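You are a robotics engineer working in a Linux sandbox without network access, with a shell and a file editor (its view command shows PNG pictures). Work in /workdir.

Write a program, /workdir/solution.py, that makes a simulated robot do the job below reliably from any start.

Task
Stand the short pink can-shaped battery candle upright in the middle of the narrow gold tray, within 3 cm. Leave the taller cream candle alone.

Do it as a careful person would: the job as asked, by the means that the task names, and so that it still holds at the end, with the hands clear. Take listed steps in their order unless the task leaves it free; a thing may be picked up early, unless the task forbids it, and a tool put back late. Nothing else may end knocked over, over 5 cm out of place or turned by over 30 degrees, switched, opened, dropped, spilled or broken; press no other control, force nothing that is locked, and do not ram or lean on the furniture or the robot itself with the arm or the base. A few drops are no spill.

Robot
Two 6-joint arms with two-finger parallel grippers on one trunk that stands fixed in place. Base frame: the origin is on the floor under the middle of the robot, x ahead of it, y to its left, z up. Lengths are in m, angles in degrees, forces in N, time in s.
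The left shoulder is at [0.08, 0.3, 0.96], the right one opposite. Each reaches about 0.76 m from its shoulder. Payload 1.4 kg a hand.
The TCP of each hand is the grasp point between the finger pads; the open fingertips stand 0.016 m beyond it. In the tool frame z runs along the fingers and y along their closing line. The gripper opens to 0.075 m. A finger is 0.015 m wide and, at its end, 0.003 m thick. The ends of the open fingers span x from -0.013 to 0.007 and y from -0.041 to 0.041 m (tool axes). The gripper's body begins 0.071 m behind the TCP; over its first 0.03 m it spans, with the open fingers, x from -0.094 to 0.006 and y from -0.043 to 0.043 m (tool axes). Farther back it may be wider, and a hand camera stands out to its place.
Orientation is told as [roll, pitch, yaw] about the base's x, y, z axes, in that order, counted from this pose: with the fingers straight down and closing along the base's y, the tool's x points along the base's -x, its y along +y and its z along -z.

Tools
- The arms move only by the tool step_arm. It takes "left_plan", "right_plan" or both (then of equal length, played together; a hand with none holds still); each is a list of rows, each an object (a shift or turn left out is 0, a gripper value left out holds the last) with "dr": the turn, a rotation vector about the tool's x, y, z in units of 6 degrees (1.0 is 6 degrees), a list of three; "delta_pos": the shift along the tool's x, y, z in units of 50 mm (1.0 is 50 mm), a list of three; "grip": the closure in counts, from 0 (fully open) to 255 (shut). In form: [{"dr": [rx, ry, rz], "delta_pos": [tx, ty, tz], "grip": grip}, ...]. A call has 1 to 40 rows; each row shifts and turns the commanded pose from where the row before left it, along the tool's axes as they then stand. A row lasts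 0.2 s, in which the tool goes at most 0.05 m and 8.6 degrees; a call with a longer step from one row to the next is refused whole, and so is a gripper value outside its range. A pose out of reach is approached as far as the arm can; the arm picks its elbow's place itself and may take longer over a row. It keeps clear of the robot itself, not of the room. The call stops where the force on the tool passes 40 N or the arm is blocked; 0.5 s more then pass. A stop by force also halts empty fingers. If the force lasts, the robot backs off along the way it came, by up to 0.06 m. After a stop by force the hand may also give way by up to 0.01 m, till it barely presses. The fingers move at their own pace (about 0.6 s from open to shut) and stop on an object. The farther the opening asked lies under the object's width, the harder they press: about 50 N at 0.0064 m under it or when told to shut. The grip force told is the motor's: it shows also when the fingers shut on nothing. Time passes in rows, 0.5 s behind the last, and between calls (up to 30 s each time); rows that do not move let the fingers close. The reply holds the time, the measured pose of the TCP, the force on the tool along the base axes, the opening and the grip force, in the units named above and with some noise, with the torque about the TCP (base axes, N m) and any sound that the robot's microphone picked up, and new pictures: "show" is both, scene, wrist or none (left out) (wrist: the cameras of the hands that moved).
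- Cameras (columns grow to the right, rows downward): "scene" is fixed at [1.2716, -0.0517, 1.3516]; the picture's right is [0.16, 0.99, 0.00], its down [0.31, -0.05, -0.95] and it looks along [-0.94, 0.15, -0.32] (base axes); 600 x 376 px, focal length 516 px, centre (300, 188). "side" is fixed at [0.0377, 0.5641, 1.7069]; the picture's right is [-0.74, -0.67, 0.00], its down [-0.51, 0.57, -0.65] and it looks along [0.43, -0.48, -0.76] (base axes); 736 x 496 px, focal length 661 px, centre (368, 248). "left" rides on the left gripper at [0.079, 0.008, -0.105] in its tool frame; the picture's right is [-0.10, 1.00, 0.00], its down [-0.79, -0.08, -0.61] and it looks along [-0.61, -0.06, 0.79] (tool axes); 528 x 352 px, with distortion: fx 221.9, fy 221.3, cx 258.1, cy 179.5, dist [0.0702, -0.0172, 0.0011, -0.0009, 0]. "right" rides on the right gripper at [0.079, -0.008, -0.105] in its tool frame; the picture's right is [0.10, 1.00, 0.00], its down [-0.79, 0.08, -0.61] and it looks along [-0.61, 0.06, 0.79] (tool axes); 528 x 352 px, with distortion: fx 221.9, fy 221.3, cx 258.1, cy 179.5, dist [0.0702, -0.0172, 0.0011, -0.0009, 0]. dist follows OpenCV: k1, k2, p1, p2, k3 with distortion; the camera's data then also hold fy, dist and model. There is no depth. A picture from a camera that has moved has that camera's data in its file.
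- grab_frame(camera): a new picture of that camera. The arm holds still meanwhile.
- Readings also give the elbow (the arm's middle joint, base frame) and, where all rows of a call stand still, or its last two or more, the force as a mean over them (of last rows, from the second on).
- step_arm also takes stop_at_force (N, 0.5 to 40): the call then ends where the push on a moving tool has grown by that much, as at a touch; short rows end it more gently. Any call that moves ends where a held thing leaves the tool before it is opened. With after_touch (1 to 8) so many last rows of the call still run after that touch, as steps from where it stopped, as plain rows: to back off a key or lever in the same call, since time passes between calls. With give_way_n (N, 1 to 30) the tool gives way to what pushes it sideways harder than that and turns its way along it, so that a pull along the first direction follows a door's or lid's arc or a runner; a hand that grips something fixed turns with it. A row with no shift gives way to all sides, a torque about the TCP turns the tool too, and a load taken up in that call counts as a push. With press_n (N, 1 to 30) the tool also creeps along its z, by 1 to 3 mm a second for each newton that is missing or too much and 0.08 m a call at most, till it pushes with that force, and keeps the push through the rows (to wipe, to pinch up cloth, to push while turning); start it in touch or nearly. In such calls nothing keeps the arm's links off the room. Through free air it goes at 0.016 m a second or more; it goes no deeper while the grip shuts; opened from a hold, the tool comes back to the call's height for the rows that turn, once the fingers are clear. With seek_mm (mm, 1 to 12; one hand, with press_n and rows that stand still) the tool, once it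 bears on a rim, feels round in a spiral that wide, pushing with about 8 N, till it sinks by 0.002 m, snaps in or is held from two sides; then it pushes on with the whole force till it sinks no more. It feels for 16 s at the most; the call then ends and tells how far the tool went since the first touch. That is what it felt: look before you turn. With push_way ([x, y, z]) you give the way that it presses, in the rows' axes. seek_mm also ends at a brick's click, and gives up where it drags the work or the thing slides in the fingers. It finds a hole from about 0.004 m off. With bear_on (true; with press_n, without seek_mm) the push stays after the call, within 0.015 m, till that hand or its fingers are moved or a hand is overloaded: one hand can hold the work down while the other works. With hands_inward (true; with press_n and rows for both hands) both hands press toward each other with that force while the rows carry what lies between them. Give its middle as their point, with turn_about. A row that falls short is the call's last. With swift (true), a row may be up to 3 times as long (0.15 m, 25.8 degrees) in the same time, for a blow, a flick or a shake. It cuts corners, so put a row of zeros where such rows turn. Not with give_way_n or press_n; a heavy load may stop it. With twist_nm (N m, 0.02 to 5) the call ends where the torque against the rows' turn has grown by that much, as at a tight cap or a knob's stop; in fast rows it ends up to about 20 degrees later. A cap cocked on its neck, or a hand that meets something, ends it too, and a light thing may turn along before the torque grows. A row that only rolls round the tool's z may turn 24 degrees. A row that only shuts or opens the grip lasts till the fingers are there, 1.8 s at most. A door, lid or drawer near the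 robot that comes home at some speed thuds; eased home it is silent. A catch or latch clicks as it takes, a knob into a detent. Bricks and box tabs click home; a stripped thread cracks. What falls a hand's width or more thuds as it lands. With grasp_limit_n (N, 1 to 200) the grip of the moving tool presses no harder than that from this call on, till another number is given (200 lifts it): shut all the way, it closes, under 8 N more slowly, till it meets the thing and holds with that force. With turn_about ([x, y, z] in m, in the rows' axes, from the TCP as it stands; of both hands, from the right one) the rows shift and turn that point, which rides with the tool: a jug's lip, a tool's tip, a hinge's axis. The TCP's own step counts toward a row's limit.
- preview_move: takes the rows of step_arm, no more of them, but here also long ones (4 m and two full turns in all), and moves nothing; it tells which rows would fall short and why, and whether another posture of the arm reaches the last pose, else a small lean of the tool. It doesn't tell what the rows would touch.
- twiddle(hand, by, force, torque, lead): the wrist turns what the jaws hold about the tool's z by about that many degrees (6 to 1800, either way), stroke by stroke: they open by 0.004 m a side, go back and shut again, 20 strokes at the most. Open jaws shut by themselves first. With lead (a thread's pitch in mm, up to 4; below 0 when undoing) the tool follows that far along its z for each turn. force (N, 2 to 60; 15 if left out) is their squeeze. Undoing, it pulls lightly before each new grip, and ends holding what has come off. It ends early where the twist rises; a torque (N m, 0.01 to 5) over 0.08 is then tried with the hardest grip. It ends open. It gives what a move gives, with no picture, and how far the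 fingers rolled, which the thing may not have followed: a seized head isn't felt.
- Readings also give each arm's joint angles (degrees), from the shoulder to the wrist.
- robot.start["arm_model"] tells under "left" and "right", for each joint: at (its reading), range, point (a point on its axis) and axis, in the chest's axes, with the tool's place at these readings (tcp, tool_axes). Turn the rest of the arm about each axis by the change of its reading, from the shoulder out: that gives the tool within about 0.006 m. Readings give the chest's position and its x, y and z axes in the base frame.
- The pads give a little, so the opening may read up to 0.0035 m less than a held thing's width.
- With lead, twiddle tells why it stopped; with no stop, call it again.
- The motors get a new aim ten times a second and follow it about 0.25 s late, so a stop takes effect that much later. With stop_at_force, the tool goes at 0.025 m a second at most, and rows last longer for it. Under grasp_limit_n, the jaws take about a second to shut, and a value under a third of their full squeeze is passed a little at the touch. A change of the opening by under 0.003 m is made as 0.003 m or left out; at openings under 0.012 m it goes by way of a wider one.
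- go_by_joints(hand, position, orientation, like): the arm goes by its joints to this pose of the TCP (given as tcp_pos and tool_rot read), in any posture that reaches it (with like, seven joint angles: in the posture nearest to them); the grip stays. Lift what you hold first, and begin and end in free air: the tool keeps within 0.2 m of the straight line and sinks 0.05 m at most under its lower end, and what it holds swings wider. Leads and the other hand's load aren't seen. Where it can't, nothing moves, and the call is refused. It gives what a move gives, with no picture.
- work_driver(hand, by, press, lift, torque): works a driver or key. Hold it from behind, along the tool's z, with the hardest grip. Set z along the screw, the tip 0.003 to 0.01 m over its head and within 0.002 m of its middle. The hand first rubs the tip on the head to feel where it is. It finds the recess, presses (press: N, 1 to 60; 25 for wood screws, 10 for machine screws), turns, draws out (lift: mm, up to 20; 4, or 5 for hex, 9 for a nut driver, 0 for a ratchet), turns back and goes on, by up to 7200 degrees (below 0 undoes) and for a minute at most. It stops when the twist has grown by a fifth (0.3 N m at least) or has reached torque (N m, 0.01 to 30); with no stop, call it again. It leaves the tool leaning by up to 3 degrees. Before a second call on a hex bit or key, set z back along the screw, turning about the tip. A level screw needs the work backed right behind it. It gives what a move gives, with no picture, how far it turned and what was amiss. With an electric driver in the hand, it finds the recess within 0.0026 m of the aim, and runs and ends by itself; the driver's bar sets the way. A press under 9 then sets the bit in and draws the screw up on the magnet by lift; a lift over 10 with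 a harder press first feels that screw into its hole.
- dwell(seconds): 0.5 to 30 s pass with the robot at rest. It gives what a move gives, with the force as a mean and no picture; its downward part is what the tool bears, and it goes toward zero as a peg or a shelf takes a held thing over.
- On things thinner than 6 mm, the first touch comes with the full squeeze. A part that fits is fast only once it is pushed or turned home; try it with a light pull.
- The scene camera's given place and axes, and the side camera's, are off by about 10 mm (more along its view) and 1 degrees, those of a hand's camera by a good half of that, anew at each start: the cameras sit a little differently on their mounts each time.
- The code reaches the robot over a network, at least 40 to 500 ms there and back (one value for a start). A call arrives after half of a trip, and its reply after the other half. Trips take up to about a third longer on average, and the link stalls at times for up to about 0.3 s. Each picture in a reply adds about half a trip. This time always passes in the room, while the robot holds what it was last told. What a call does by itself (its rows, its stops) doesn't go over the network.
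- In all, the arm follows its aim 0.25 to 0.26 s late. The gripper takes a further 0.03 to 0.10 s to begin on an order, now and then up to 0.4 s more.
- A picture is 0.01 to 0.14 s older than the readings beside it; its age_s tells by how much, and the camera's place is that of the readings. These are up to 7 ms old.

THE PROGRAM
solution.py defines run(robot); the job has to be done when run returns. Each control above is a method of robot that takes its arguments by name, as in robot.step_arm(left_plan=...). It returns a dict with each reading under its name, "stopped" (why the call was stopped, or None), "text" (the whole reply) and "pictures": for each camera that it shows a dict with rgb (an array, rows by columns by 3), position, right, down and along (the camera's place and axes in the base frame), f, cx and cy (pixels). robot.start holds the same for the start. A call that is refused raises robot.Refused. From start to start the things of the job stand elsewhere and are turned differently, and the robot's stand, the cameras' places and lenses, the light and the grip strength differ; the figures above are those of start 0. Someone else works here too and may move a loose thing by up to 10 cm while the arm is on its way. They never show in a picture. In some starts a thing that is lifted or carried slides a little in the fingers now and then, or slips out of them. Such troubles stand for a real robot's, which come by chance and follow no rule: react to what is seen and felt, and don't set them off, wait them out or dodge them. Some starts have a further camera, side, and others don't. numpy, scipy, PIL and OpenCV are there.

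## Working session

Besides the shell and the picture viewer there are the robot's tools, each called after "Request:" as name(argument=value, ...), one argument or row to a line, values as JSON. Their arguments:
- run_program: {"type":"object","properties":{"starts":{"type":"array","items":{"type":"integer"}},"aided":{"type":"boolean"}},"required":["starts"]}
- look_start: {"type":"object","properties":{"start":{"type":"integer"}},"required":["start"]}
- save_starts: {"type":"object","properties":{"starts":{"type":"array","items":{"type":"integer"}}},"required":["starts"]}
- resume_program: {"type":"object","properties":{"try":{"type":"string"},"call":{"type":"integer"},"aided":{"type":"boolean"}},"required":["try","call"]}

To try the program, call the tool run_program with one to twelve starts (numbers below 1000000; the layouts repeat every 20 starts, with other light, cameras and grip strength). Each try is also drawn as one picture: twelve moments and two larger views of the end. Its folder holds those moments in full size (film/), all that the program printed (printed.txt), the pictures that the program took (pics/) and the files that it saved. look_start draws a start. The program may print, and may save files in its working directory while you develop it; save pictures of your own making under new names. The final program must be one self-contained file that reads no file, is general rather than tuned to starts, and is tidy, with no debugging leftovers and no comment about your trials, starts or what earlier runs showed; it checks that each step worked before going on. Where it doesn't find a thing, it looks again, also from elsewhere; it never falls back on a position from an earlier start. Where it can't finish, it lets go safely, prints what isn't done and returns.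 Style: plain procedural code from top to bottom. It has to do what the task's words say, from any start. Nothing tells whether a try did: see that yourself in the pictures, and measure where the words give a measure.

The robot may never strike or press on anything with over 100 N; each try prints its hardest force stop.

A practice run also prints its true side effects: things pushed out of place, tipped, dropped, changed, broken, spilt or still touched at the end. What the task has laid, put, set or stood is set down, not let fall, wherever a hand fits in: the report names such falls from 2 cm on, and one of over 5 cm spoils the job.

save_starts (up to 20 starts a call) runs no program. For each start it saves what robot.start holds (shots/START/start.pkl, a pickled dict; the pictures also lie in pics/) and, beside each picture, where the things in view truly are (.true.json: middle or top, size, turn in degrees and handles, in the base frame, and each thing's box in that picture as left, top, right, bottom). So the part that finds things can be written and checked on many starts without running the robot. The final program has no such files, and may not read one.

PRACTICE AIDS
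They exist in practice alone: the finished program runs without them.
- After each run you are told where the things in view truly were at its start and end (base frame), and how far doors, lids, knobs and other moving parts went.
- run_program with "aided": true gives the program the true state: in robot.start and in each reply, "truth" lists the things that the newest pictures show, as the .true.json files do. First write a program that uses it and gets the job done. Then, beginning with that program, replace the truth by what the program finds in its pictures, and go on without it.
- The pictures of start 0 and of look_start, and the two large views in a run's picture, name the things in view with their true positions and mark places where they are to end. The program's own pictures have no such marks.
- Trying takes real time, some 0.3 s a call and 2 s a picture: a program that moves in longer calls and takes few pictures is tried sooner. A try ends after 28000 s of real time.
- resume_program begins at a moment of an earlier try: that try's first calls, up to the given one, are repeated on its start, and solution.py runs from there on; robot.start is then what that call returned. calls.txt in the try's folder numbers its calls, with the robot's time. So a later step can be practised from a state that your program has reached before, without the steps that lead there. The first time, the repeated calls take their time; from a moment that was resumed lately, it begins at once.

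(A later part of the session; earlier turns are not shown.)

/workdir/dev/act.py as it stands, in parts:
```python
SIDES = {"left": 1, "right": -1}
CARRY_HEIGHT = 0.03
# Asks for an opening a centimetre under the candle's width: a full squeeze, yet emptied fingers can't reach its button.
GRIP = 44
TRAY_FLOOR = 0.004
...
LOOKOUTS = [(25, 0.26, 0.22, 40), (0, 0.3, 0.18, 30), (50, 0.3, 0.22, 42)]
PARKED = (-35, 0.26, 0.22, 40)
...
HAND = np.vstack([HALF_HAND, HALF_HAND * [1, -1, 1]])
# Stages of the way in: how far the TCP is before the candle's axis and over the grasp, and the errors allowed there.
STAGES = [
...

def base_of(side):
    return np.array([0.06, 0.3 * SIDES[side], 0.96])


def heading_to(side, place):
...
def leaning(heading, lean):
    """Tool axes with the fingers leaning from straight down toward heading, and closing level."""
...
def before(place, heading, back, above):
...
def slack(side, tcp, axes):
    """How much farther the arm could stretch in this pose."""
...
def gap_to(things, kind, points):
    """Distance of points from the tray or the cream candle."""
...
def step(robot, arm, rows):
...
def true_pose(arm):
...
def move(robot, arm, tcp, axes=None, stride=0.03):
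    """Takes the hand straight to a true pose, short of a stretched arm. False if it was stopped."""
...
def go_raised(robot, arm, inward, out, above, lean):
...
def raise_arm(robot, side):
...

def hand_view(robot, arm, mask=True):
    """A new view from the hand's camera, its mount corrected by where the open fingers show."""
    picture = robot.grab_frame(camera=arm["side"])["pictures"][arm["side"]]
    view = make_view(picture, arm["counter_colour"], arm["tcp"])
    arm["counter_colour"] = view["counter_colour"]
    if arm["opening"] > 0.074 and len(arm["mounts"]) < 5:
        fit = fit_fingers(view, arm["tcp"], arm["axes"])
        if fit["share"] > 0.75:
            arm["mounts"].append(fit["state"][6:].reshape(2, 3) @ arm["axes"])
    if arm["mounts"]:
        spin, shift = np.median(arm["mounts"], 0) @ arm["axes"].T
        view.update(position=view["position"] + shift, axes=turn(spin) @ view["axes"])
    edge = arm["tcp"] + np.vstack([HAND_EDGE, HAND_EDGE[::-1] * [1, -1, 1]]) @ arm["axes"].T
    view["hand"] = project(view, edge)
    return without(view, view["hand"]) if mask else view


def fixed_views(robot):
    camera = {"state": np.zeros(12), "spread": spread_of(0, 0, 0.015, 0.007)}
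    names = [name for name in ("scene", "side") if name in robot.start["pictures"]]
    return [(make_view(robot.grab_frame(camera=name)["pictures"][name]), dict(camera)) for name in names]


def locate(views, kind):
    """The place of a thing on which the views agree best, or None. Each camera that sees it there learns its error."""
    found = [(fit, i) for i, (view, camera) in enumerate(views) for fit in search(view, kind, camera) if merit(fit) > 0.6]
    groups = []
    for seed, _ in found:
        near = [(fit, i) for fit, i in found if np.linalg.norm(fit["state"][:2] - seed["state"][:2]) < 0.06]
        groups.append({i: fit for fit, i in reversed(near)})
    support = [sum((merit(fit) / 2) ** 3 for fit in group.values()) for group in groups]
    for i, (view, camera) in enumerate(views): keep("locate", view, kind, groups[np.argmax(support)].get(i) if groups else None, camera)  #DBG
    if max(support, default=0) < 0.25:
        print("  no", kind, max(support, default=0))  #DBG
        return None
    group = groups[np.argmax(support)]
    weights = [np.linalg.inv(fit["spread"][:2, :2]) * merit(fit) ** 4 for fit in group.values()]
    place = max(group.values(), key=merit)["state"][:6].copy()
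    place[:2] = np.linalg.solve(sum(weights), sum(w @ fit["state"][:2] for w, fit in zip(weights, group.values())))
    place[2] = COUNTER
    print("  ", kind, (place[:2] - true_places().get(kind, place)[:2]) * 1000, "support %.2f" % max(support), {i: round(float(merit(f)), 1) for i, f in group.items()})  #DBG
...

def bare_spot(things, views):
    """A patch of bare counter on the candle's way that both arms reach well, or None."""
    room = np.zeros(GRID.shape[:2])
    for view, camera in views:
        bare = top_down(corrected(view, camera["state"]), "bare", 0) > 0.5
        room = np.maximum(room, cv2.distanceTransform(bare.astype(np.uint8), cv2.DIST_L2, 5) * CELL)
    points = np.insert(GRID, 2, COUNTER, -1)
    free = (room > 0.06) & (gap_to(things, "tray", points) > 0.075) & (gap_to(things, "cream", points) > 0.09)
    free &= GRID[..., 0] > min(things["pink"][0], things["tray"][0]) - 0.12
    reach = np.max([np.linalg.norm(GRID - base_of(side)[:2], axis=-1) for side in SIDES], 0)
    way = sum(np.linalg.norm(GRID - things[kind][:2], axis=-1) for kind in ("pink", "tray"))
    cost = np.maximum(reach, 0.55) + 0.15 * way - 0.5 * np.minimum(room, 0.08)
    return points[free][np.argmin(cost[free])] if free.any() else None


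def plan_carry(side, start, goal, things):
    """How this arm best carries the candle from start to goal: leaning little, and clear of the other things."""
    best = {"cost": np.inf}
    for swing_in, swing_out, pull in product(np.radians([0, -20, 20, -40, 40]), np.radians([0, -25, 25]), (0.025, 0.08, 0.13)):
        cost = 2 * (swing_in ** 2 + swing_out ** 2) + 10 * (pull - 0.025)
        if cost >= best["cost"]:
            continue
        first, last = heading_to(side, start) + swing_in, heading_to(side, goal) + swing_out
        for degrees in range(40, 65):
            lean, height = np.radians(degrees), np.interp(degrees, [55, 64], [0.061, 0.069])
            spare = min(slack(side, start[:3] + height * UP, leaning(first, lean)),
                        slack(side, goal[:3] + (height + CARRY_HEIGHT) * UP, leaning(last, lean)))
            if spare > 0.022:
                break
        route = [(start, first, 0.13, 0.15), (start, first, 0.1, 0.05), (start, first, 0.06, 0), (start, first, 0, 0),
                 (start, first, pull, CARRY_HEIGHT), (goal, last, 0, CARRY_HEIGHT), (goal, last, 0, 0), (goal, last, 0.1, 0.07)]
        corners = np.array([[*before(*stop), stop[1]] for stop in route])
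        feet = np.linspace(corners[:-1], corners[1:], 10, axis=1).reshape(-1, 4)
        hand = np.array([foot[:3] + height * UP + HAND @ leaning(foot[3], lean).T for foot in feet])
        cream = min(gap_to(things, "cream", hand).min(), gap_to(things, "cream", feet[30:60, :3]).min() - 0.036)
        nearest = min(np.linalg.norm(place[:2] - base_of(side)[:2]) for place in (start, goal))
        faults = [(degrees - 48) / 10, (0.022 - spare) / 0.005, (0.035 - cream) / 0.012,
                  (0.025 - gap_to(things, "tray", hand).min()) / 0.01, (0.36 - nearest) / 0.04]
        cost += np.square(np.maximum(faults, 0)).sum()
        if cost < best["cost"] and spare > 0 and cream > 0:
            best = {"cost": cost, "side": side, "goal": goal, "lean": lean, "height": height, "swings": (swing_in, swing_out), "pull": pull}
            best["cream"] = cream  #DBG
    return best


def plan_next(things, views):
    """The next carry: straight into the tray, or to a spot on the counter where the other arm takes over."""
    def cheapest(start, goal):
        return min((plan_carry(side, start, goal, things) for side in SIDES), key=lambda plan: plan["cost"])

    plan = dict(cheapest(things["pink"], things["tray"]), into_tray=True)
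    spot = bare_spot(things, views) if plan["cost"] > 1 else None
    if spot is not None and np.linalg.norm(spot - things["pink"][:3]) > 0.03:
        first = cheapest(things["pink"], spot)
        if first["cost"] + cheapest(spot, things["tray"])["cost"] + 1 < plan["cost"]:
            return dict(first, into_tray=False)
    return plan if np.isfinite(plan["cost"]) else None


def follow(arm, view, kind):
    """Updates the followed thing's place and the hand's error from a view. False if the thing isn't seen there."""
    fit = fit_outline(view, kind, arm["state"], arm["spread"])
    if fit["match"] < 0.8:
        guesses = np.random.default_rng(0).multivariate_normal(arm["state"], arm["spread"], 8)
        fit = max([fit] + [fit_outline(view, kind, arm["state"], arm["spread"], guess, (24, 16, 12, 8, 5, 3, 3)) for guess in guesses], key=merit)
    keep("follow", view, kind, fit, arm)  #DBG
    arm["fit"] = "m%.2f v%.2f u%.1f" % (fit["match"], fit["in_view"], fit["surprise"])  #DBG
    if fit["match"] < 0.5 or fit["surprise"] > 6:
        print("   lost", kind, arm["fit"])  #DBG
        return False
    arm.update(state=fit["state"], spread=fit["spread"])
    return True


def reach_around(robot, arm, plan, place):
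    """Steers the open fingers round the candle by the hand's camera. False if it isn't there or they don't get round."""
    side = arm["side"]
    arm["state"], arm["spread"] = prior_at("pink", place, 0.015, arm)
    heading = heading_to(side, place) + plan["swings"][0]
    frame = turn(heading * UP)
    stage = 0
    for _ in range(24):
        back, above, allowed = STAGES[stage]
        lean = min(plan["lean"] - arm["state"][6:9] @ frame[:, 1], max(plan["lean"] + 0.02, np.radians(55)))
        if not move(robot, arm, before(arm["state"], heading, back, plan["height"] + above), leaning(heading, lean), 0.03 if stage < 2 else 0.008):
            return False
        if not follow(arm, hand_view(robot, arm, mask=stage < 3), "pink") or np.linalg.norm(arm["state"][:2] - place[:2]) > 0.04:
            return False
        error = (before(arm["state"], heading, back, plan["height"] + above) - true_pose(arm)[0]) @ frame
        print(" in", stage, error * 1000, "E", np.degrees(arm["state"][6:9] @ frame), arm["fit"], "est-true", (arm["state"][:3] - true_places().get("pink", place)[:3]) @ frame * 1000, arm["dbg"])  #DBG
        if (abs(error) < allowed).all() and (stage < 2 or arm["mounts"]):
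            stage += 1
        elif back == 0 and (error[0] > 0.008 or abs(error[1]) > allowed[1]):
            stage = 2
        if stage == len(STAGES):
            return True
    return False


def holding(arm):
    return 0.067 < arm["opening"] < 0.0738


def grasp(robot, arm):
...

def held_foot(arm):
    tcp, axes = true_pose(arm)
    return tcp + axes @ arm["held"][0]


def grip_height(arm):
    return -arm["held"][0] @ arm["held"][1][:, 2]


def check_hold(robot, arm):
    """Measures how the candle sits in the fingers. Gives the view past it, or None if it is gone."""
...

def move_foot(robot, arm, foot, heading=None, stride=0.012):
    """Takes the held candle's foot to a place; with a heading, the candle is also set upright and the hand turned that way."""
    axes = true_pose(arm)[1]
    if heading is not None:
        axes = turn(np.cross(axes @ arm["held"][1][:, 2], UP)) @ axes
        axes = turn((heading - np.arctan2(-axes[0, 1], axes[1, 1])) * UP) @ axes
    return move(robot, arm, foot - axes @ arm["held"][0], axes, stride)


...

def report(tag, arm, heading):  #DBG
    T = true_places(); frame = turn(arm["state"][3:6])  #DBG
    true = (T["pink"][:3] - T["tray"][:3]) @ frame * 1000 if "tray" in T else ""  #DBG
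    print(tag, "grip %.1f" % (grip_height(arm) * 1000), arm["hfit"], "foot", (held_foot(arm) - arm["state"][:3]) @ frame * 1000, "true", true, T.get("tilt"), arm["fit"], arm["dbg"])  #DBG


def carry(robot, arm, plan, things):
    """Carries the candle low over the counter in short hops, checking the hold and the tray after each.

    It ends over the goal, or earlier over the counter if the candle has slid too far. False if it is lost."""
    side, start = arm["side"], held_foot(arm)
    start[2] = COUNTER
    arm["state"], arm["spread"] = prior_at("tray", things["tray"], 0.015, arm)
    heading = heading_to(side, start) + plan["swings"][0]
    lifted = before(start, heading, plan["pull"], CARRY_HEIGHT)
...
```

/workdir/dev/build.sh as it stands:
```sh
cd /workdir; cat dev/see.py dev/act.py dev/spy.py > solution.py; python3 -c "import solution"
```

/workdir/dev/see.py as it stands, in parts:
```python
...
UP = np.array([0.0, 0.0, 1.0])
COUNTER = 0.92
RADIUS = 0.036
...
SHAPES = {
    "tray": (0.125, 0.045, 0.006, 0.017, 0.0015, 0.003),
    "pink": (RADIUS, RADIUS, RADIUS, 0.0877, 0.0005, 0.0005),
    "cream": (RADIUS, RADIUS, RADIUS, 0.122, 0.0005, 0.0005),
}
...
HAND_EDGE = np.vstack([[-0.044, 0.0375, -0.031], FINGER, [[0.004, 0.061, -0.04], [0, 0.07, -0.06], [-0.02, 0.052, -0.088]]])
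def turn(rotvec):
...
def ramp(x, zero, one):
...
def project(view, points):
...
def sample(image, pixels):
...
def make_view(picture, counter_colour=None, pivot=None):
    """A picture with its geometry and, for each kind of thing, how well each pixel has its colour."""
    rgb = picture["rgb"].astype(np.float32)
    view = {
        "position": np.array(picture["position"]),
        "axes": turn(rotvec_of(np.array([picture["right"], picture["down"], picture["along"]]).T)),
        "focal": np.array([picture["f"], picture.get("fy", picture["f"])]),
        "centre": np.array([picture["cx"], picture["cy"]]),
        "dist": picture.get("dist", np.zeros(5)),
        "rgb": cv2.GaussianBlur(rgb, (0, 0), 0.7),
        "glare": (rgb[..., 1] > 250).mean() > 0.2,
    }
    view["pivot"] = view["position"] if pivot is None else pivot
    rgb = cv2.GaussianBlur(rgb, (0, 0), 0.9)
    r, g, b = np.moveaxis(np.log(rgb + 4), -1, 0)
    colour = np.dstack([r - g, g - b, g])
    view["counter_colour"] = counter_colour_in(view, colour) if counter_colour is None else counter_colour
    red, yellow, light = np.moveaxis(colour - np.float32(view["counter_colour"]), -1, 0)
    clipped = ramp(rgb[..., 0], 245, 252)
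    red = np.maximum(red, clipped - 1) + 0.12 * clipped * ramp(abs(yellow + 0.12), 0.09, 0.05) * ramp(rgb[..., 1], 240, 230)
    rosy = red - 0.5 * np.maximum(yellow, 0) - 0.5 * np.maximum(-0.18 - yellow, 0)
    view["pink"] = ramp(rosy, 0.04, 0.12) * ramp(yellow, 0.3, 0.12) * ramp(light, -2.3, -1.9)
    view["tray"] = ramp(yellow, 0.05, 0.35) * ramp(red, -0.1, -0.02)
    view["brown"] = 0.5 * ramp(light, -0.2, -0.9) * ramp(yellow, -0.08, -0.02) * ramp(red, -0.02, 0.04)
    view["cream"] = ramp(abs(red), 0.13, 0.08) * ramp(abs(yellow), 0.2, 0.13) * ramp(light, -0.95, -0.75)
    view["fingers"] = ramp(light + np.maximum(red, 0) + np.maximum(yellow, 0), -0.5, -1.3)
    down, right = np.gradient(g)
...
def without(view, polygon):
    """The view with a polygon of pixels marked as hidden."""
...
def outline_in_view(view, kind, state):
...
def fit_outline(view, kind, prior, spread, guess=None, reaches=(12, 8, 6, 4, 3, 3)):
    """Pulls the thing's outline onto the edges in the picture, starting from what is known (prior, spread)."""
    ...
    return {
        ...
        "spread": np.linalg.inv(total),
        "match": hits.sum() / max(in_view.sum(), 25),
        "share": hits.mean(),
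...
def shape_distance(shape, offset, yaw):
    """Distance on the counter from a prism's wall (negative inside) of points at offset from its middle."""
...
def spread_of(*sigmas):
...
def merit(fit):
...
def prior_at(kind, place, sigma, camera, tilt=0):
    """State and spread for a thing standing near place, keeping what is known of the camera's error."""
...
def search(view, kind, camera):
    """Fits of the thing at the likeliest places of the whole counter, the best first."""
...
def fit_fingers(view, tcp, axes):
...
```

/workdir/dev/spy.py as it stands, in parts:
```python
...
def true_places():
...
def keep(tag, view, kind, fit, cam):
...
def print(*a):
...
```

View /workdir/dev/a.png

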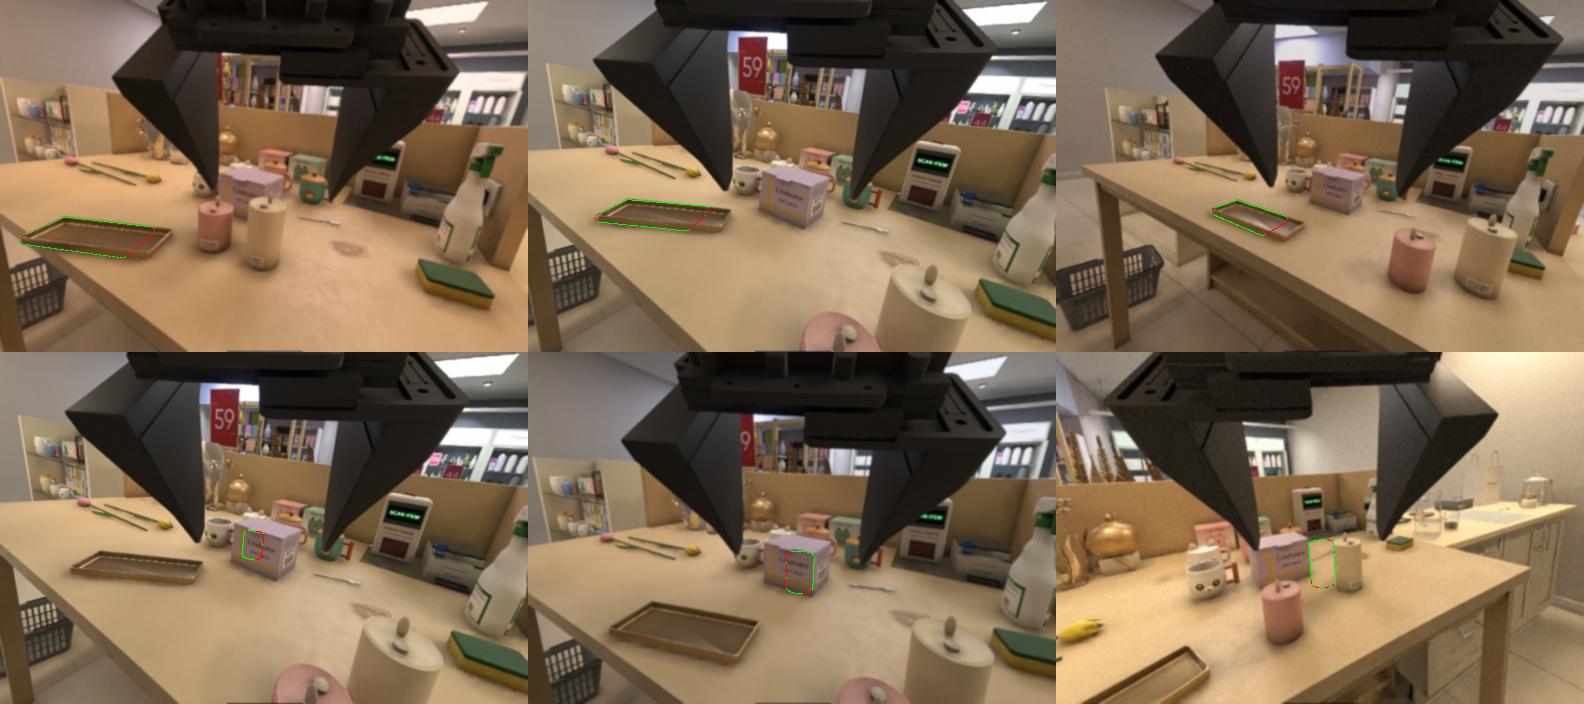

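```bash
cd /workdir && python3 - <<'EOF'
s=open('dev/see.py').read()
def rep(a,b):
    global s
    assert s.count(a)==1,a
    s=s.replace(a,b)
rep('(rgb[..., 1] > 250).mean() > 0.2,','(rgb[..., 1] > 250).mean() > 0.27,')
rep('''    red = np.maximum(red, clipped - 1) + 0.12 * clipped * ramp(abs(yellow + 0.12), 0.09, 0.05) * ramp(rgb[..., 1], 240, 230)
''','''    bleached = clipped * ramp(yellow, -0.21, -0.17) * ramp(yellow - 0.08 * view["glare"], -0.03, -0.07)
''')
rep('clipped = ramp(rgb[..., 0], 245, 252)','clipped = ramp(rgb[..., 0], 245, 252) * ramp(rgb[..., 1], 250, 242)')
rep('''ramp(rosy, 0.04, 0.12) * ramp(yellow, 0.3, 0.12) * ramp(light, -2.3, -1.9)''','''np.maximum(ramp(rosy, 0.04, 0.12) * ramp(yellow, 0.3, 0.12) * ramp(light, -2.3, -1.9), bleached)''')
rep('max(in_view.sum(), 25)','max(in_view.sum(), 32)')
open('dev/see.py','w').write(s)

s=open('dev/act.py').read()
rep('''CARRY_HEIGHT = 0.03
''','''# Heights of the carried candle's foot: low enough that it stays in the fingers if it slides down to what is under it.
OVER_COUNTER = 0.017
OVER_RIM = 0.029
''')
s=s.replace('CARRY_HEIGHT','OVER_RIM')
a=s.index('# Stages of the way in');b=s.index('def base_of')
s=s[:a]+'''# Stages of the way in: how far the TCP is before and over the grasp, its greatest lean, and the errors allowed there.
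STAGES = [
    (0.14, 0.14, 46, [0.06, 0.05, 0.05]),
    (0.11, 0.06, 56, [0.02, 0.02, 0.02]),
    (0.06, 0.003, 66, [0.01, 0.004, 0.008]),
    (0.036, 0, 66, [0.005, 0.0015, 0.005]),
    (0.024, 0, 66, [0.005, 0.0012, 0.004]),
    (0, 0, 66, [0.005, 0.003, 0.005]),
]


'''+s[b:]
a=s.index('def hand_view');b=s.index('def bare_spot')
s=s[:a]+'''def hand_view(robot, arm, mask=True):
    """A new view from the hand's camera, its mount corrected by where the open fingers show."""
    picture = robot.grab_frame(camera=arm["side"])["pictures"][arm["side"]]
    view = make_view(picture, arm["counter_colour"], arm["tcp"])
    arm["counter_colour"] = view["counter_colour"]
    if arm["opening"] > 0.074 and len(arm["mounts"]) < 5:
        fit = fit_fingers(view, arm["tcp"], arm["axes"])
        if fit["share"] > 0.75:
            arm["mounts"].append(fit["state"][6:].reshape(2, 3) @ arm["axes"])
        else: print("  fingers %.2f" % fit["share"], arm["side"])  #DBG
    if arm["mounts"]:
        spin, shift = np.median(arm["mounts"], 0) @ arm["axes"].T
        view.update(position=view["position"] + shift, axes=turn(spin) @ view["axes"])
    edge = arm["tcp"] + np.vstack([HAND_EDGE, HAND_EDGE[::-1] * [1, -1, 1]]) @ arm["axes"].T
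    view["hand"] = project(view, edge)
    return without(view, view["hand"]) if mask else view


def fixed_views(robot, cameras):
    return [(make_view(robot.grab_frame(camera=name)["pictures"][name]), camera) for name, camera in cameras.items()]


def fuse(fits, size):
    """The mean of the fits' first numbers, each weighted by how sure it is."""
    weights = [np.linalg.inv(fit["spread"][:size, :size]) * merit(fit) ** 4 for fit in fits]
    return np.linalg.solve(sum(weights), sum(weight @ fit["state"][:size] for weight, fit in zip(weights, fits)))


def locate(views, kind):
    """The place of a thing on which the views agree best, or None, and its fit in each view that shows it there."""
    found = [(fit, i) for i, (view, camera) in enumerate(views) for fit in search(view, kind, camera) if merit(fit) > 0.6]
    near = 0.06 if kind == "tray" else 0.04
    groups = [{i: fit for fit, i in reversed(found) if np.linalg.norm(fit["state"][:2] - seed["state"][:2]) < near} for seed, _ in found]
    support = [sum((merit(fit) / 2) ** 3 for fit in group.values()) for group in groups]
    for i, (view, camera) in enumerate(views): keep("locate", view, kind, groups[np.argmax(support)].get(i) if groups else None, camera)  #DBG
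    if max(support, default=0) < 0.65:
        print("  no", kind, max(support, default=0))  #DBG
        return None, {}
    group = groups[np.argmax(support)]
    place = np.array([*fuse(group.values(), 2), COUNTER, 0, 0, max(group.values(), key=merit)["state"][5]])
    rival = max([u for u, (f, _) in zip(support, found) if np.linalg.norm(f["state"][:2] - place[:2]) > 0.13], default=0)  #DBG
    print("  ", kind, (place[:2] - true_places().get(kind, place)[:2]) * 1000, "support %.2f rival %.2f" % (max(support), rival), {i: round(float(merit(f)), 1) for i, f in group.items()})  #DBG
    return place, group


def anchor(views, tray, fits):
    """Each camera that shows the tray well learns its own error from it."""
    for i, fit in fits.items():
        view, camera = views[i]
        if merit(fit) > 1.3:
            prior, spread = prior_at("tray", np.append(tray[:5], fit["state"][5]), 0.002, camera)
            fit = fit_outline(view, "tray", prior, spread, fit["state"], reaches=(4, 3, 3))
            camera.update(state=fit["state"], spread=fit["spread"])


def on_tray(things):
    return gap_to(things, "tray", things["pink"][:3]) < RADIUS


def pose_on_tray(views, place):
    """The pink candle's foot and tilt where it may be standing in the tray or leaning on its rim."""
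    for _ in range(3):
        fits = [fit_outline(view, "pink", *prior_at("pink", place, 0.015, camera, 0.25)) for view, camera in views]
        fits = [fit for fit in fits if merit(fit) > 0.8]
        if fits:
            place = np.append(fuse(fits, 5), 0)
    print("  pose z %.1f tilt" % ((place[2] - COUNTER) * 1000), np.degrees(place[3:5]), true_places().get("tilt"), [round(float(merit(f)), 1) for f in fits])  #DBG
    return place


def survey(robot, arms, cameras):
    """Where the tray and the two candles stand, looking again from elsewhere while one is missing."""
    things = {}
    for lookout in LOOKOUTS:
        views = []
        for arm in arms.values():
            go_raised(robot, arm, *lookout)
            arm.update(counter_colour=None, state=np.zeros(12), spread=spread_of(0, 0, 0.06, 0.008))
            views.append((hand_view(robot, arm), arm))
            go_raised(robot, arm, *PARKED)
        for camera in cameras.values():
            camera.update(state=np.zeros(12), spread=spread_of(0, 0, 0.015, 0.007))
        views += fixed_views(robot, cameras)
        for kind in SHAPES:
            place, fits = locate(views, kind)
            if place is not None:
                things[kind] = place
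            if kind == "tray":
                anchor(views, place, fits)
            elif kind == "pink" and fits and on_tray(things):
                things[kind] = pose_on_tray(views, place)
        if len(things) == len(SHAPES):
            break
    return things, views


def is_tilted(place):
    return np.linalg.norm(place[3:5]) > np.radians(6)


def stands_in_middle(things):
    off = things["pink"][:3] - things["tray"][:3] - TRAY_FLOOR * UP
    T = true_places()  #DBG
    if np.linalg.norm(off) < 0.1: print("  off", off * 1000, "true", (T["pink"][:3] - T["tray"][:3]) * 1000 if "tray" in T else "")  #DBG
    return np.linalg.norm(off[:2]) < 0.02 and off[2] < 0.007 and not is_tilted(things["pink"])


'''+s[b:]
a=s.index('def plan_carry');b=s.index('def plan_next')
s=s[:a]+'''def plan_carry(side, start, goal, things):
    """How this arm best carries the candle from start to goal: leaning little, and clear of the other things."""
    best = {"cost": np.inf}
    pulls = [0] if gap_to(things, "tray", start[:3]) < RADIUS else [0, 0.03, 0.08, 0.13]
    for swing_in, swing_out, pull in product(np.radians([0, -20, 20, -40, 40]), np.radians([0, -25, 25]), pulls):
        cost = 2 * (swing_in ** 2 + swing_out ** 2) + 10 * pull
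        if cost >= best["cost"]:
            continue
        first, last = heading_to(side, start) + swing_in, heading_to(side, goal) + swing_out
        route = [(start, first, back, above) for back, above, _, _ in STAGES[:3]]
        route += [(start, first, 0, 0), (start, first, pull, OVER_COUNTER), (goal, last, 0, OVER_RIM), (goal, last, 0, 0), (goal, last, 0.1, 0.07)]
        for degrees in range(40, 65):
            lean, height = np.radians(degrees), np.interp(degrees, [55, 64], [0.061, 0.069])
            spare = min(slack(side, before(*stop) + height * UP, leaning(stop[1], lean)) for stop in route[3:6])
            if spare > 0.022:
                break
        corners = np.array([[*before(*stop), stop[1]] for stop in route])
        feet = np.linspace(corners[:-1], corners[1:], 10, axis=1).reshape(-1, 4)
        hand = np.array([foot[:3] + height * UP + HAND @ leaning(foot[3], lean).T for foot in feet])
        cream = min(gap_to(things, "cream", hand).min(), gap_to(things, "cream", feet[30:60, :3]).min() - RADIUS)
        nearest = min(np.linalg.norm(place[:2] - base_of(side)[:2]) for place in (start, goal))
        faults = [(degrees - 48) / 10, (0.022 - spare) / 0.005, (0.035 - cream) / 0.012,
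                  (0.025 - gap_to(things, "tray", hand).min()) / 0.01, (0.36 - nearest) / 0.04]
        cost += np.square(np.maximum(faults, 0)).sum()
        if cost < best["cost"] and spare > 0 and cream > 0:
            best = {"cost": cost, "side": side, "goal": goal, "lean": lean, "height": height, "swings": (swing_in, swing_out), "pull": pull}
            best["cream"] = cream  #DBG
    return best


'''+s[b:]
a=s.index('def follow');b=s.index('def holding')
s=s[:a]+'''def follow(arm, view, kind):
    """Updates the followed thing's place and the hand's error from a view. False if the thing isn't seen there."""
    if sample(view["clear"], outline_in_view(view, kind, arm["state"])[1][None]).sum() < 35:
        arm["fit"] = "unseen"  #DBG
        return False
    fit = fit_outline(view, kind, arm["state"], arm["spread"])
    if fit["match"] < 0.8:
        guesses = np.random.default_rng(0).multivariate_normal(arm["state"], arm["spread"], 8)
        fit = max([fit] + [fit_outline(view, kind, arm["state"], arm["spread"], guess, (24, 16, 12, 8, 5, 3, 3)) for guess in guesses], key=merit)
    keep("follow", view, kind, fit, arm)  #DBG
    arm["fit"] = "m%.2f v%.2f u%.1f" % (fit["match"], fit["in_view"], fit["surprise"])  #DBG
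    if fit["match"] < 0.45 or fit["surprise"] > 5:
        print("   lost", kind, arm["fit"])  #DBG
        return False
    arm.update(state=fit["state"], spread=fit["spread"])
    return True


def reach_around(robot, arm, plan, place):
    """Steers the open fingers round the candle by the hand's camera. False if it isn't there or they don't get round."""
    arm["state"], arm["spread"] = prior_at("pink", place, 0.015, arm, 0.06 * is_tilted(place))
    heading = heading_to(arm["side"], place) + plan["swings"][0]
    frame = turn(heading * UP)

    def aim(back, above):
        return before(arm["state"][:3] + plan["height"] * turn(arm["state"][3:6])[:, 2], heading, back, above)

    stage = 0
    for _ in range(30):
        back, above, greatest_lean, allowed = STAGES[stage]
        sideways, outward, _ = arm["state"][3:6] @ frame
        lean = plan["lean"] - arm["state"][6:9] @ frame[:, 1] - min(outward, 0)
        lean = min(lean, max(plan["lean"] + 0.02, np.radians(55)), np.radians(greatest_lean))
        if not move(robot, arm, aim(back, above), turn(sideways * frame[:, 0]) @ leaning(heading, lean), 0.03 if stage < 2 else 0.008):
            return False
        if not follow(arm, hand_view(robot, arm, mask=stage < 3), "pink") or np.linalg.norm(arm["state"][:2] - place[:2]) > 0.04:
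            return False
        error = (aim(back, above) - true_pose(arm)[0]) @ frame
        print(" in", stage, error * 1000, "E", np.degrees(arm["state"][6:9] @ frame), arm["fit"], "est-true", (arm["state"][:3] - true_places().get("pink", place)[:3]) @ frame * 1000, arm["dbg"])  #DBG
        if (abs(error) < allowed).all() and (stage < 2 or arm["mounts"]):
            stage += 1
        elif back == 0 and (error[0] > 0.008 or abs(error[1]) > allowed[1]):
            stage = 2
        if stage == len(STAGES):
            return True
    return False


'''+s[b:]
a=s.index('def held_foot');b=s.index('def grip_height')
s=s[:a]+'''def held_foot(arm, axes=None):
    """The middle of the held candle's foot, at the height of its lowest edge; with axes, if the hand were turned so."""
    tcp, now = true_pose(arm)
    axes = now if axes is None else axes
    return tcp + axes @ arm["held"][0] - RADIUS * np.linalg.norm((axes @ arm["held"][1])[:2, 2]) * UP


'''+s[b:]
a=s.index('def move_foot');b=s.index('def report')
s=s[:a]+'''def heading_of(axes):
    return np.arctan2(-axes[0, 1], axes[1, 1])


def move_foot(robot, arm, foot, heading=None, stride=0.009):
    """Takes the held candle's foot to a place. With a heading, the hand turns that way and rights the candle as far as it can."""
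    tcp, axes = true_pose(arm)
    if heading is not None:
        axes = turn(np.cross(axes @ arm["held"][1][:, 2], UP)) @ axes
        axes = turn((heading - heading_of(axes)) * UP) @ axes
        axes = turn(max(np.arccos(-axes[2, 2]) - np.radians(66), 0) * axes[:, 1]) @ axes
    return move(robot, arm, tcp + foot - held_foot(arm, axes), axes, stride)


def watch_tray(robot, arm, view, cameras):
    """Follows the tray past the held candle, and searches for it with all cameras if that fails. True if the hand sees it."""
    if follow(arm, view, "tray"):
        return True
    place, _ = locate(fixed_views(robot, cameras) + [(view, arm)], "tray")
    if place is not None:
        arm["state"], arm["spread"] = prior_at("tray", place, 0.015, arm)
    return place is not None and follow(arm, view, "tray")


'''+s[b:]
a=s.index('def carry(')
s=s[:a]+'''def carry(robot, arm, plan, things, cameras):
    """Carries the candle in short hops, checking the hold and the tray after each.

    Tells where it may be set down: "tray" over the tray's middle, else "here". None if it has left the fingers."""
    heading = heading_of(true_pose(arm)[1])
    detour = before(held_foot(arm), heading, plan["pull"], 0)
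    arm["state"], arm["spread"] = prior_at("tray", things["tray"], 0.015, arm)
    moved = move_foot(robot, arm, held_foot(arm) + (OVER_COUNTER + 0.015) * UP)
    for _ in range(50):
        view = check_hold(robot, arm)
        if view is None:
            return None
        seen = watch_tray(robot, arm, view, cameras)
        report(" go", arm, heading)  #DBG
        things["tray"] = arm["state"][:6].copy()
        foot = held_foot(arm)
        rim_gap = shape_distance(SHAPES["tray"], foot[:2] - things["tray"][:2], things["tray"][5]) - RADIUS
        if rim_gap > 0.005 + 0.01 * (not seen) and (grip_height(arm) > plan["height"] + 0.012 or not moved):
            return "here"
        goal = things["tray"] if plan["into_tray"] else plan["goal"]
        if detour is not None and np.linalg.norm((detour - foot)[:2]) < 0.018:
            detour = None
        way = (goal if detour is None else detour)[:2] - foot[:2]
        if np.linalg.norm(way) < 0.006:
            return "tray" if plan["into_tray"] and seen else "here"
        hop = np.clip(min(rim_gap, gap_to(things, "cream", foot) - RADIUS + 0.01), 0.022, 0.045)
        height = OVER_RIM if rim_gap < hop + 0.015 else OVER_COUNTER
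        if foot[2] - COUNTER < (0.022 if rim_gap < hop else 0.004):
            hop = 0
        share = min(hop / np.linalg.norm(way), 1)
        if detour is None:
            heading += share * (heading_to(arm["side"], goal) + plan["swings"][1] - heading)
        moved = move_foot(robot, arm, np.append(foot[:2] + share * way, COUNTER + height), heading)
    return "here"


def lower(robot, arm, shift=None):
    """Lowers the candle till it bears on something: straight down, or in the tray at shift from its centre line.

    True if it got down to the counter or the tray's floor."""
    spot = np.append(held_foot(arm)[:2], COUNTER)
    stalls = 0
    for attempt in range(20):
        foot, height = held_foot(arm), arm["tcp"][2]
        across = turn(arm["state"][3:6])[:, 1]
        if shift is not None:
            spot = arm["state"][:3] + shift * across + TRAY_FLOOR * UP
        drop = np.clip((foot[2] - spot[2]) / 2, 0.005, 0.008)
        if shift is not None and attempt < 8 and 0.015 < foot[2] - spot[2] < 0.026 and abs((foot - spot) @ across) > 0.003:
            drop = 0
        move_foot(robot, arm, np.append(spot[:2], foot[2] - drop), stride=0.004)
        view = check_hold(robot, arm)
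        if view is None:
            return False
        follow(arm, view, "tray")
        report(" dn", arm, 0)  #DBG
        stalls = stalls + 1 if drop and height - arm["tcp"][2] < 0.35 * drop else 0
        if stalls > (shift is None) and held_foot(arm)[2] - spot[2] < 0.003 * min(stalls, 2):
            return True
        if stalls > 3:
            break
    return False


def set_in_tray(robot, arm):
    """Lowers the candle between the long rims, lifting it and trying beside that if it catches on one."""
    for shift in (0, 0.005, -0.005):
        if shift:
            move_foot(robot, arm, held_foot(arm) + OVER_RIM * UP)
        if lower(robot, arm, shift) or not holding(arm):
            return


def withdraw(robot, arm):
    """Opens the fingers, draws them off the candle, back and up, and parks the arm."""
    step(robot, arm, [{"grip": 0}, {}])
    tcp, axes = true_pose(arm)
    move(robot, arm, before(tcp, heading_of(axes), 0.035, 0.02), stride=0.006)
    move(robot, arm, before(tcp, heading_of(axes), 0.11, COUNTER + 0.17 - tcp[2]), stride=0.02)
    go_raised(robot, arm, *LOOKOUTS[0])
    go_raised(robot, arm, *PARKED)


def run(robot):
    arms = {side: raise_arm(robot, side) for side in SIDES}
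    cameras = {name: {} for name in ("scene", "side") if name in robot.start["pictures"]}
    for tries_left in range(12, -1, -1):
        things, views = survey(robot, arms, cameras)
        if "pink" not in things or "tray" not in things:
            print("Not done: the standing pink candle or the gold tray can't be found.")
            return
        if stands_in_middle(things):
            print("Done: the pink candle stands in the middle of the gold tray.")
            return
        plan = plan_next(things, views) if tries_left else None
        if plan is None:
            print("Not done: the pink candle can't be brought to the middle of the gold tray.")
            return
        print("PLAN", plan["side"], "tray" if plan["into_tray"] else plan["goal"] * 1000, "lean %.0f cost %.1f pull %.2f cream %.3f" % (np.degrees(plan["lean"]), plan["cost"], plan["pull"], plan["cream"]), np.degrees(plan["swings"]))  #DBG
        arm = arms[plan["side"]]
        go_raised(robot, arm, *LOOKOUTS[0])
        if reach_around(robot, arm, plan, things["pink"]) and grasp(robot, arm):
            where = carry(robot, arm, plan, things, cameras)
            if where == "tray":
                set_in_tray(robot, arm)
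            elif where == "here":
                lower(robot, arm)
        withdraw(robot, arm)
'''
open('dev/act.py','w').write(s)
EOF
sh dev/build.sh
```

```text
(no output)
```

Request:
run_program(
  starts=[10,18,6,15],
  aided=true,
)

```text
start 10: the program ran to its end; ended at 145 s after 111 calls; force stops 0; side effects: none; picture: runs/011_start10/film.png
truly, at the start (base frame, m): battery candle middle [0.603, -0.081, 0.976], turned -133.0 degrees; candle tray top [0.685, 0.132, 0.924], turned 104.0 degrees; battery candle middle [0.68, -0.193, 0.993], turned -90.0 degrees; pink candle button middle [0.592, -0.071, 1.01], slid to -0.0 (shut 0.0, open 0.002); cream candle button middle [0.665, -0.193, 1.045], slid to -0.0 (shut 0.0, open 0.002); gold candle tray middle [0.685, 0.132, 0.929], turned 104.0 degrees
truly, at the end (base frame, m): battery candle middle [0.691, 0.132, 0.98], turned -101.0 degrees; candle tray top [0.685, 0.132, 0.924], turned 104.0 degrees
truly, parts that move: pink candle button slides from 0 (shut) to 2 (open) mm: -0 at the start, -0 to -0 on the way, -0 at the end; cream candle button slides from 0 (shut) to 2 (open) mm: -0 at the start, -0 to -0 on the way, -0 at the end; purple gift box lid turns from 0 (shut) to 115 (open) degrees: 0.1 at the start, 0.1 to 0.1 on the way, 0.1 at the end
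#88 Done: the pink candle stands in the middle of the gold tray.

start 18: the program ran to its end; ended at 91 s after 71 calls; force stops 0; side effects: none; picture: runs/011_start18/film.png
truly, at the start (base frame, m): battery candle middle [0.556, -0.152, 0.976], turned 12.0 degrees; candle tray top [0.554, 0.07, 0.924], turned -151.0 degrees; battery candle middle [0.58, -0.41, 0.993], turned -90.0 degrees; pink candle button middle [0.559, -0.167, 1.01], slid to -0.0 (shut 0.0, open 0.002); cream candle button middle [0.565, -0.41, 1.045], slid to -0.0 (shut 0.0, open 0.002); gold candle tray middle [0.554, 0.07, 0.929], turned -151.0 degrees; sponge middle [0.72, -0.4, 0.936]
truly, at the end (base frame, m): battery candle middle [0.556, 0.073, 0.98], turned 33.0 degrees; candle tray top [0.554, 0.07, 0.924], turned -151.0 degrees; cream candle button middle [0.565, -0.41, 1.045], slid to -0.0 (shut 0.0, open 0.002); battery candle middle [0.58, -0.41, 0.993], turned -90.0 degrees
truly, parts that move: pink candle button slides from 0 (shut) to 2 (open) mm: -0 at the start, -0 to -0 on the way, -0 at the end; cream candle button slides from 0 (shut) to 2 (open) mm: -0 at the start, -0 to -0 on the way, -0 at the end; purple gift box lid turns from 0 (shut) to 115 (open) degrees: 0.1 at the start, 0.1 to 0.1 on the way, 0.1 at the end; spray bottle trigger turns from 0 (shut) to 20 (open) degrees: -0 at the start, -0 to -0 on the way, -0 at the end
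#57 Done: the pink candle stands in the middle of the gold tray.

start 6: the program ran to its end; ended at 134 s after 103 calls; force stops 0; side effects: none; picture: runs/011_start6/film.png
truly, at the start (base frame, m): battery candle middle [0.551, -0.119, 0.976], turned 172.0 degrees; candle tray top [0.542, 0.08, 0.924], turned 53.0 degrees; battery candle middle [0.574, -0.25, 0.993], turned -90.0 degrees; cream candle button middle [0.559, -0.25, 1.045], slid to -0.0 (shut 0.0, open 0.002); gold candle tray middle [0.542, 0.08, 0.929], turned 53.0 degrees; pink candle button middle [0.553, -0.104, 1.01], slid to -0.0 (shut 0.0, open 0.002)
truly, at the end (base frame, m): battery candle middle [0.54, 0.079, 0.98], turned -169.0 degrees; candle tray top [0.542, 0.08, 0.924], turned 53.0 degrees; cream candle button middle [0.559, -0.25, 1.045], slid to -0.0 (shut 0.0, open 0.002); battery candle middle [0.574, -0.25, 0.993], turned -90.0 degrees
truly, parts that move: cream candle button slides from 0 (shut) to 2 (open) mm: -0 at the start, -0 to -0 on the way, -0 at the end; pink candle button slides from 0 (shut) to 2 (open) mm: -0 at the start, -0 to -0 on the way, -0 at the end; purple gift box lid turns from 0 (shut) to 115 (open) degrees: 0.1 at the start, 0.1 to 0.1 on the way, 0.1 at the end
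#84 Done: the pink candle stands in the middle of the gold tray.

start 15: the program ran to its end; ended at 284 s after 173 calls; force stops 0; side effects: none; picture: runs/011_start15/film.png
truly, at the start (base frame, m): battery candle middle [0.358, -0.242, 0.976], turned 84.0 degrees; candle tray top [0.471, 0.204, 0.924], turned 123.0 degrees; cream candle button middle [0.433, -0.3, 1.045], slid to -0.0 (shut 0.0, open 0.002); pink candle button middle [0.373, -0.244, 1.01], slid to -0.0 (shut 0.0, open 0.002); battery candle middle [0.448, -0.3, 0.993], turned -90.0 degrees; gold candle tray middle [0.471, 0.204, 0.929], turned 123.0 degrees; sponge middle [0.67, -0.45, 0.936]
truly, at the end (base frame, m): battery candle middle [0.466, 0.208, 0.98], turned 123.0 degrees; candle tray top [0.471, 0.204, 0.924], turned 123.0 degrees; cream candle button middle [0.433, -0.3, 1.045], slid to -0.0 (shut 0.0, open 0.002); battery candle middle [0.448, -0.3, 0.993], turned -90.0 degrees; pink candle button middle [0.478, 0.216, 1.014], slid to -0.0 (shut 0.0, open 0.002); gold candle tray middle [0.471, 0.204, 0.929], turned 123.0 degrees
truly, parts that move: cream candle button slides from 0 (shut) to 2 (open) mm: -0 at the start, -0 to -0 on the way, -0 at the end; pink candle button slides from 0 (shut) to 2 (open) mm: -0 at the start, -0 to -0 on the way, -0 at the end; purple gift box lid turns from 0 (shut) to 115 (open) degrees: 0.1 at the start, 0.1 to 0.1 on the way, 0.1 at the end
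#137 Done: the pink candle stands in the middle of the gold tray.
```

```bash
cd /workdir; python3 dev/brief.py 010 | cut -c1-125
```

```text
(no output)
```

```bash
cd /workdir && python3 dev/brief.py 011 | cut -c1-115; grep -h rival runs/011_*/debug.txt | awk '{for(i=1;i<=NF;i++) if($i=="support") printf "%s %s/%s  ", substr($2,1,1),$(i+1),$(i+3)}'; echo; grep " go\| dn\| in" runs/011_start10/debug.txt | tail -42 | cut -c1-100 | awk 'NR%2==0'
```

```text
== runs/011_start10
   #-1 fingers 0.50 right
   #11 PLAN left tray lean 61 cost 2.0 pull 0.03 cream 0.066 [0. 0.]
   in x1 #12 in 0 [ 1.3 -10.1 3.3] E [ 1.1 3.2 -0.6] m0.99 v1.00 u1.0
   #13 lost pink m0.01 v1.00 u0.4
   #25 PLAN left tray lean 60 cost 1.7 pull 0.03 cream 0.067 [0. 0.]
   in x11 
   #40 go grip 63.4 h0.95 foot [-215. 190.4 19.6] true [-212.1 186.8 20. ] 2 unseen w 70.6/51 q3 31 F [ 2 -2 1]
   #44 go grip 63.2 h0.89 foot [-195.8 205.2 1.4] true [-192.9 201.4 1. ] 1 unseen w 70.6/51 q3 58 F [ 6 -5 0]
   #76 dn grip 63.3 h0.70 foot [-1.9 -5.1 4.1] true [-1.5 -5.8 4. ] 1 m0.95 v0.46 u1.0 w 70.6/51 q3 44 F [ 8 -3 2
   #76 fingers 0.48 right
   #84 pose z 5.1 tilt [0.2 0.5] 0 [1.7, 1.6, 1.5, 1.7]
   #88 off [6.3 1.3 1.1] true [6. 0. 4.]
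   Done
== runs/011_start15
   #11 PLAN left tray lean 50 cost 0.0 pull 0.00 cream 0.035 [0. 0.]
   in x6 
   #21 go grip 60.6 h0.86 foot [-298.3 347. 17.9] true [-299.7 345.6 20. ] 2 unseen w 71.1/47 q3 32 F [-3 8 -4]
   #25 go grip 60.6 h0.78 foot [-265.5 316.6 -0.5] true [-265.1 318.3 -0. ] 1 unseen w 71.1/48 q3 65 F [ 3 -6 1]
  SLID 61-> #29 go grip 83.2 h0.79 foot [-269.2 315.8 1.4] true [-264.8 317. 2. ] 0 unseen w 70.7/46 q3 64 F [-3 4 
   #32 dn grip 84.1 h0.80 foot [-268.4 315.8 -0.8] true [-265.3 316.2 -0. ] 0 unseen w 70.7/47 q3 69 F [ 2 -6 3]
   #44 PLAN left tray lean 42 cost 0.0 pull 0.00 cream 0.070 [0. 0.]
   in x7 
   #57 dn grip 86.9 h0.86 foot [-254.8 319.5 1. ] true [-256.9 315.9 -0. ] 0 unseen w 69.9/53 q3 40 F [ 4 -6 5]
   #69 PLAN left tray lean 40 cost 0.0 pull 0.00 cream 0.075 [0. 0.]
   in x6 
   #79 go grip 61.3 h0.75 foot [-250.5 319.3 20.2] true [-251.4 315.4 22. ] 2 unseen w 70.7/46 q3 33 F [-7 10 -6]
   #83 go grip 60.8 h0.81 foot [-222.1 285.3 2. ] true [-221.5 280.8 2. ] 1 unseen w 70.7/46 q3 63 F [ 4 -6 1]
   #87 go grip 60.7 h0.86 foot [-223.1 283.6 13.9] true [-221.3 279.4 14. ] 0 unseen w 70.7/46 q3 62 F [ 1 -1 -4]
   #91 go grip 60.6 h0.88 foot [-193.4 249.7 19.4] true [-192.5 245.3 20. ] 1 unseen w 70.7/45 q3 70 F [ 1 -1 -2]
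   #125 dn grip 60.8 h0.66 foot [-2. -1.1 6. ] true [ 5.8 -0.3 9. ] 0 m0.97 v0.42 u0.4 w 70.7/45 q3 100 F [2 0 1]
   #133 pose z 5.4 tilt [ 0.5 -0.6] 0 [1.7, 1.5, 1.5, 1.8]
   #137 off [-5.3 2.7 1.4] true [-5. 4. 4.]
   Done
== runs/011_start18
   #11 PLAN right tray lean 54 cost 0.4 pull 0.00 cream 0.144 [0. 0.]
   in x6 
   #31 go grip 60.2 h0.80 foot [-17.3 -30.9 28.9] true [-17.9 -29. 26. ] 1 m0.97 v0.19 u0.6 w 70.9/46 q3 60 F [-6
   #35 no tray 0.22822067258436166
   #45 dn grip 60.3 h0.77 foot [3.3 2.4 4.7] true [2.7 0.8 5. ] 2 m0.97 v0.32 u0.4 w 70.9/46 q3 57 F [4 3 2]
   #53 pose z 7.3 tilt [-0.9 0.9] 0 [1.2, 1.0, 1.5, 1.5]
   #57 off [-2. 5. 3.3] true [2. 3. 4.]
   Done
== runs/011_start6
   #11 PLAN right tray lean 53 cost 0.7 pull 0.00 cream 0.027 [0. 0.]
   in x9 
  SLID 61-> #24 go grip 66.6 h0.93 foot [-129.2 -101.1 13.1] true [-124.9 -101.6 13. ] 2 m0.81 v0.74 u2.2 w 70.4/47
  SLID 66-> #32 go grip 71.7 h0.86 foot [-75.3 -60.6 22.8] true [-74.3 -62.4 21. ] 1 m1.00 v0.39 u0.2 w 70.4/46 q3 
   #40 go grip 76.6 h0.79 foot [-7.3 -5.4 26. ] true [-7.9 -6.2 27. ] 0 m1.00 v0.14 u0.9 w 70.4/47 q3 34 F [-10 -
   #44 no tray 0.43050884465296213
   #44 go grip 77.1 h0.81 foot [-7.4 2.1 25.7] true [-7. 0.9 27. ] 1 unseen w 70.4/46 q3 30 F [ 1 1 -1]
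   #48 no tray 0.4414928895888629
   #48 go grip 76.9 h0.81 foot [-7.3 1.4 20.6] true [-7. 0.9 21. ] 1 unseen w 70.4/46 q3 34 F [ 4 2 -1]
   #52 no tray 0.42103780849867317
   #52 go grip 77.1 h0.82 foot [-10.2 2.7 21.6] true [-9. 1.8 22. ] 1 unseen w 70.4/47 q3 32 F [-1 -1 -6]
   #56 no tray 0.4263366762159068
   #56 go grip 77.3 h0.81 foot [-9.8 3.1 30.6] true [-9.7 2.6 31. ] 0 unseen w 70.4/46 q3 37 F [13 10 4]
   #60 no tray 0.3949631244958972
   #60 go grip 76.6 h0.77 foot [-7.5 2.4 36.3] true [-8.3 2.4 37. ] 1 unseen w 70.4/47 q3 35 F [-2 -2 -3]
   #64 no tray 0.3868906884010749
   #72 dn grip 76.9 h0.82 foot [-3.4 2.2 4. ] true [-3.2 2.5 5. ] 1 m0.83 v0.14 u0.4 w 70.4/47 q3 48 F [6 4 2]
   #80 pose z 1.8 tilt [ 1.6 -0.8] 0 [1.6, 1.5, 1.3, 1.5]
   #84 off [ 2.2 -6.5 -2.2] true [-2. -1. 4.]
   Done
t 2.78/0.00  p 3.11/0.21  c 2.16/0.30  t 2.85/0.00  p 3.43/0.22  c 2.35/0.32  t 1.31/0.00  t 1.32/0.10  t 1.33/0.00  t 1.70/0.04  p 2.08/0.05  c 2.50/0.29  t 1.82/0.10  p 2.41/0.25  c 1.26/0.26  t 0.79/0.03  t 0.81/0.12  t 0.79/0.14  t 1.86/0.09  p 2.91/0.23  c 1.78/0.70  t 0.84/0.05  t 1.81/0.10  p 2.93/0.25  c 1.87/0.37  t 0.78/0.04  t 0.75/0.04  t 0.77/0.00  t 0.76/0.00  t 0.73/0.04  t 0.88/0.10  p 2.18/0.13  c 2.60/0.38  t 1.94/0.16  p 2.65/0.00  c 1.95/0.50  t 0.96/0.20  p 1.16/0.00  c 2.06/0.50  t 1.66/0.14  p 3.61/0.09  c 2.08/0.42  t 0.83/0.06  p 1.56/0.00  c 2.33/0.30  
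#26 in 0 [ -4.9 -10.3 -4.3] E [ 1.5 2.8 -0.6] m0.98 v0.81 u0.7 est-true [ 5. -3.2 0.2] w 74.9/0 q3 3
#28 in 2 [ 2.7 3.5 -5.6] E [ 1.9 2.9 -1. ] m0.97 v1.00 u0.9 est-true [ 4.7 -4.1 0.3] w 74.9/0 q3 77 
#30 in 3 [-3.2 3. -1.7] E [1.9 3. 0.1] m0.90 v1.00 u0.7 est-true [ 4.8 -2.6 0.3] w 74.9/0 q3 66 F [ 
#32 in 3 [-0.5 0.2 2.2] E [1.6 3. 0.7] m1.00 v1.00 u0.4 est-true [ 5. -2.3 0.3] w 74.9/0 q3 67 F [ 5
#34 in 4 [ 1.3 -1. 0.3] E [1.7 2.7 0. ] m0.97 v1.00 u0.4 est-true [ 5. -2.9 0.3] w 74.9/0 q3 61 F [-
#36 in 5 [ 0.4 -1.4 2.5] E [ 1.7 3. -0.7] m0.93 v1.00 u0.7 est-true [ 4.9 -3.9 0.3] w 74.9/0 q3 46 F
#44 go grip 63.2 h0.89 foot [-195.8 205.2 1.4] true [-192.9 201.4 1. ] 1 unseen w 70.6/51 q3 58 F [ 
#50 go grip 63.2 h0.90 foot [-166.8 173.1 16.3] true [-164.2 175.8 17. ] 1 m0.91 v0.24 u0.4 w 70.6/5
#54 go grip 63.1 h0.83 foot [-105.1 113.1 36.5] true [-102.2 113.6 40. ] 1 m0.89 v0.30 u1.1 w 70.6/5
#58 go grip 63.0 h0.86 foot [-68.1 74.3 29.3] true [-65.8 74.4 33. ] 2 m1.00 v0.20 u0.3 w 70.6/51 q3
#62 go grip 63.3 h0.89 foot [-41.5 44.2 28.3] true [-37.3 43.7 31. ] 3 m1.00 v0.22 u0.7 w 70.6/50 q3
#66 go grip 63.1 h0.75 foot [-9.9 12.5 30.5] true [-7.2 12.2 32. ] 2 m1.00 v0.32 u0.7 w 70.6/50 q3 4
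#70 dn grip 63.3 h0.74 foot [ 1.9 1.1 24.1] true [ 1.9 -0.5 25. ] 2 m0.93 v0.38 u0.4 w 70.6/51 q3 36
#74 dn grip 63.1 h0.73 foot [-0.7 -4.5 4.4] true [-1.7 -6.8 5. ] 2 m0.96 v0.45 u0.9 w 70.6/51 q3 39 
#88 Done: the pink candle stands in the middle of the gold tray.
```

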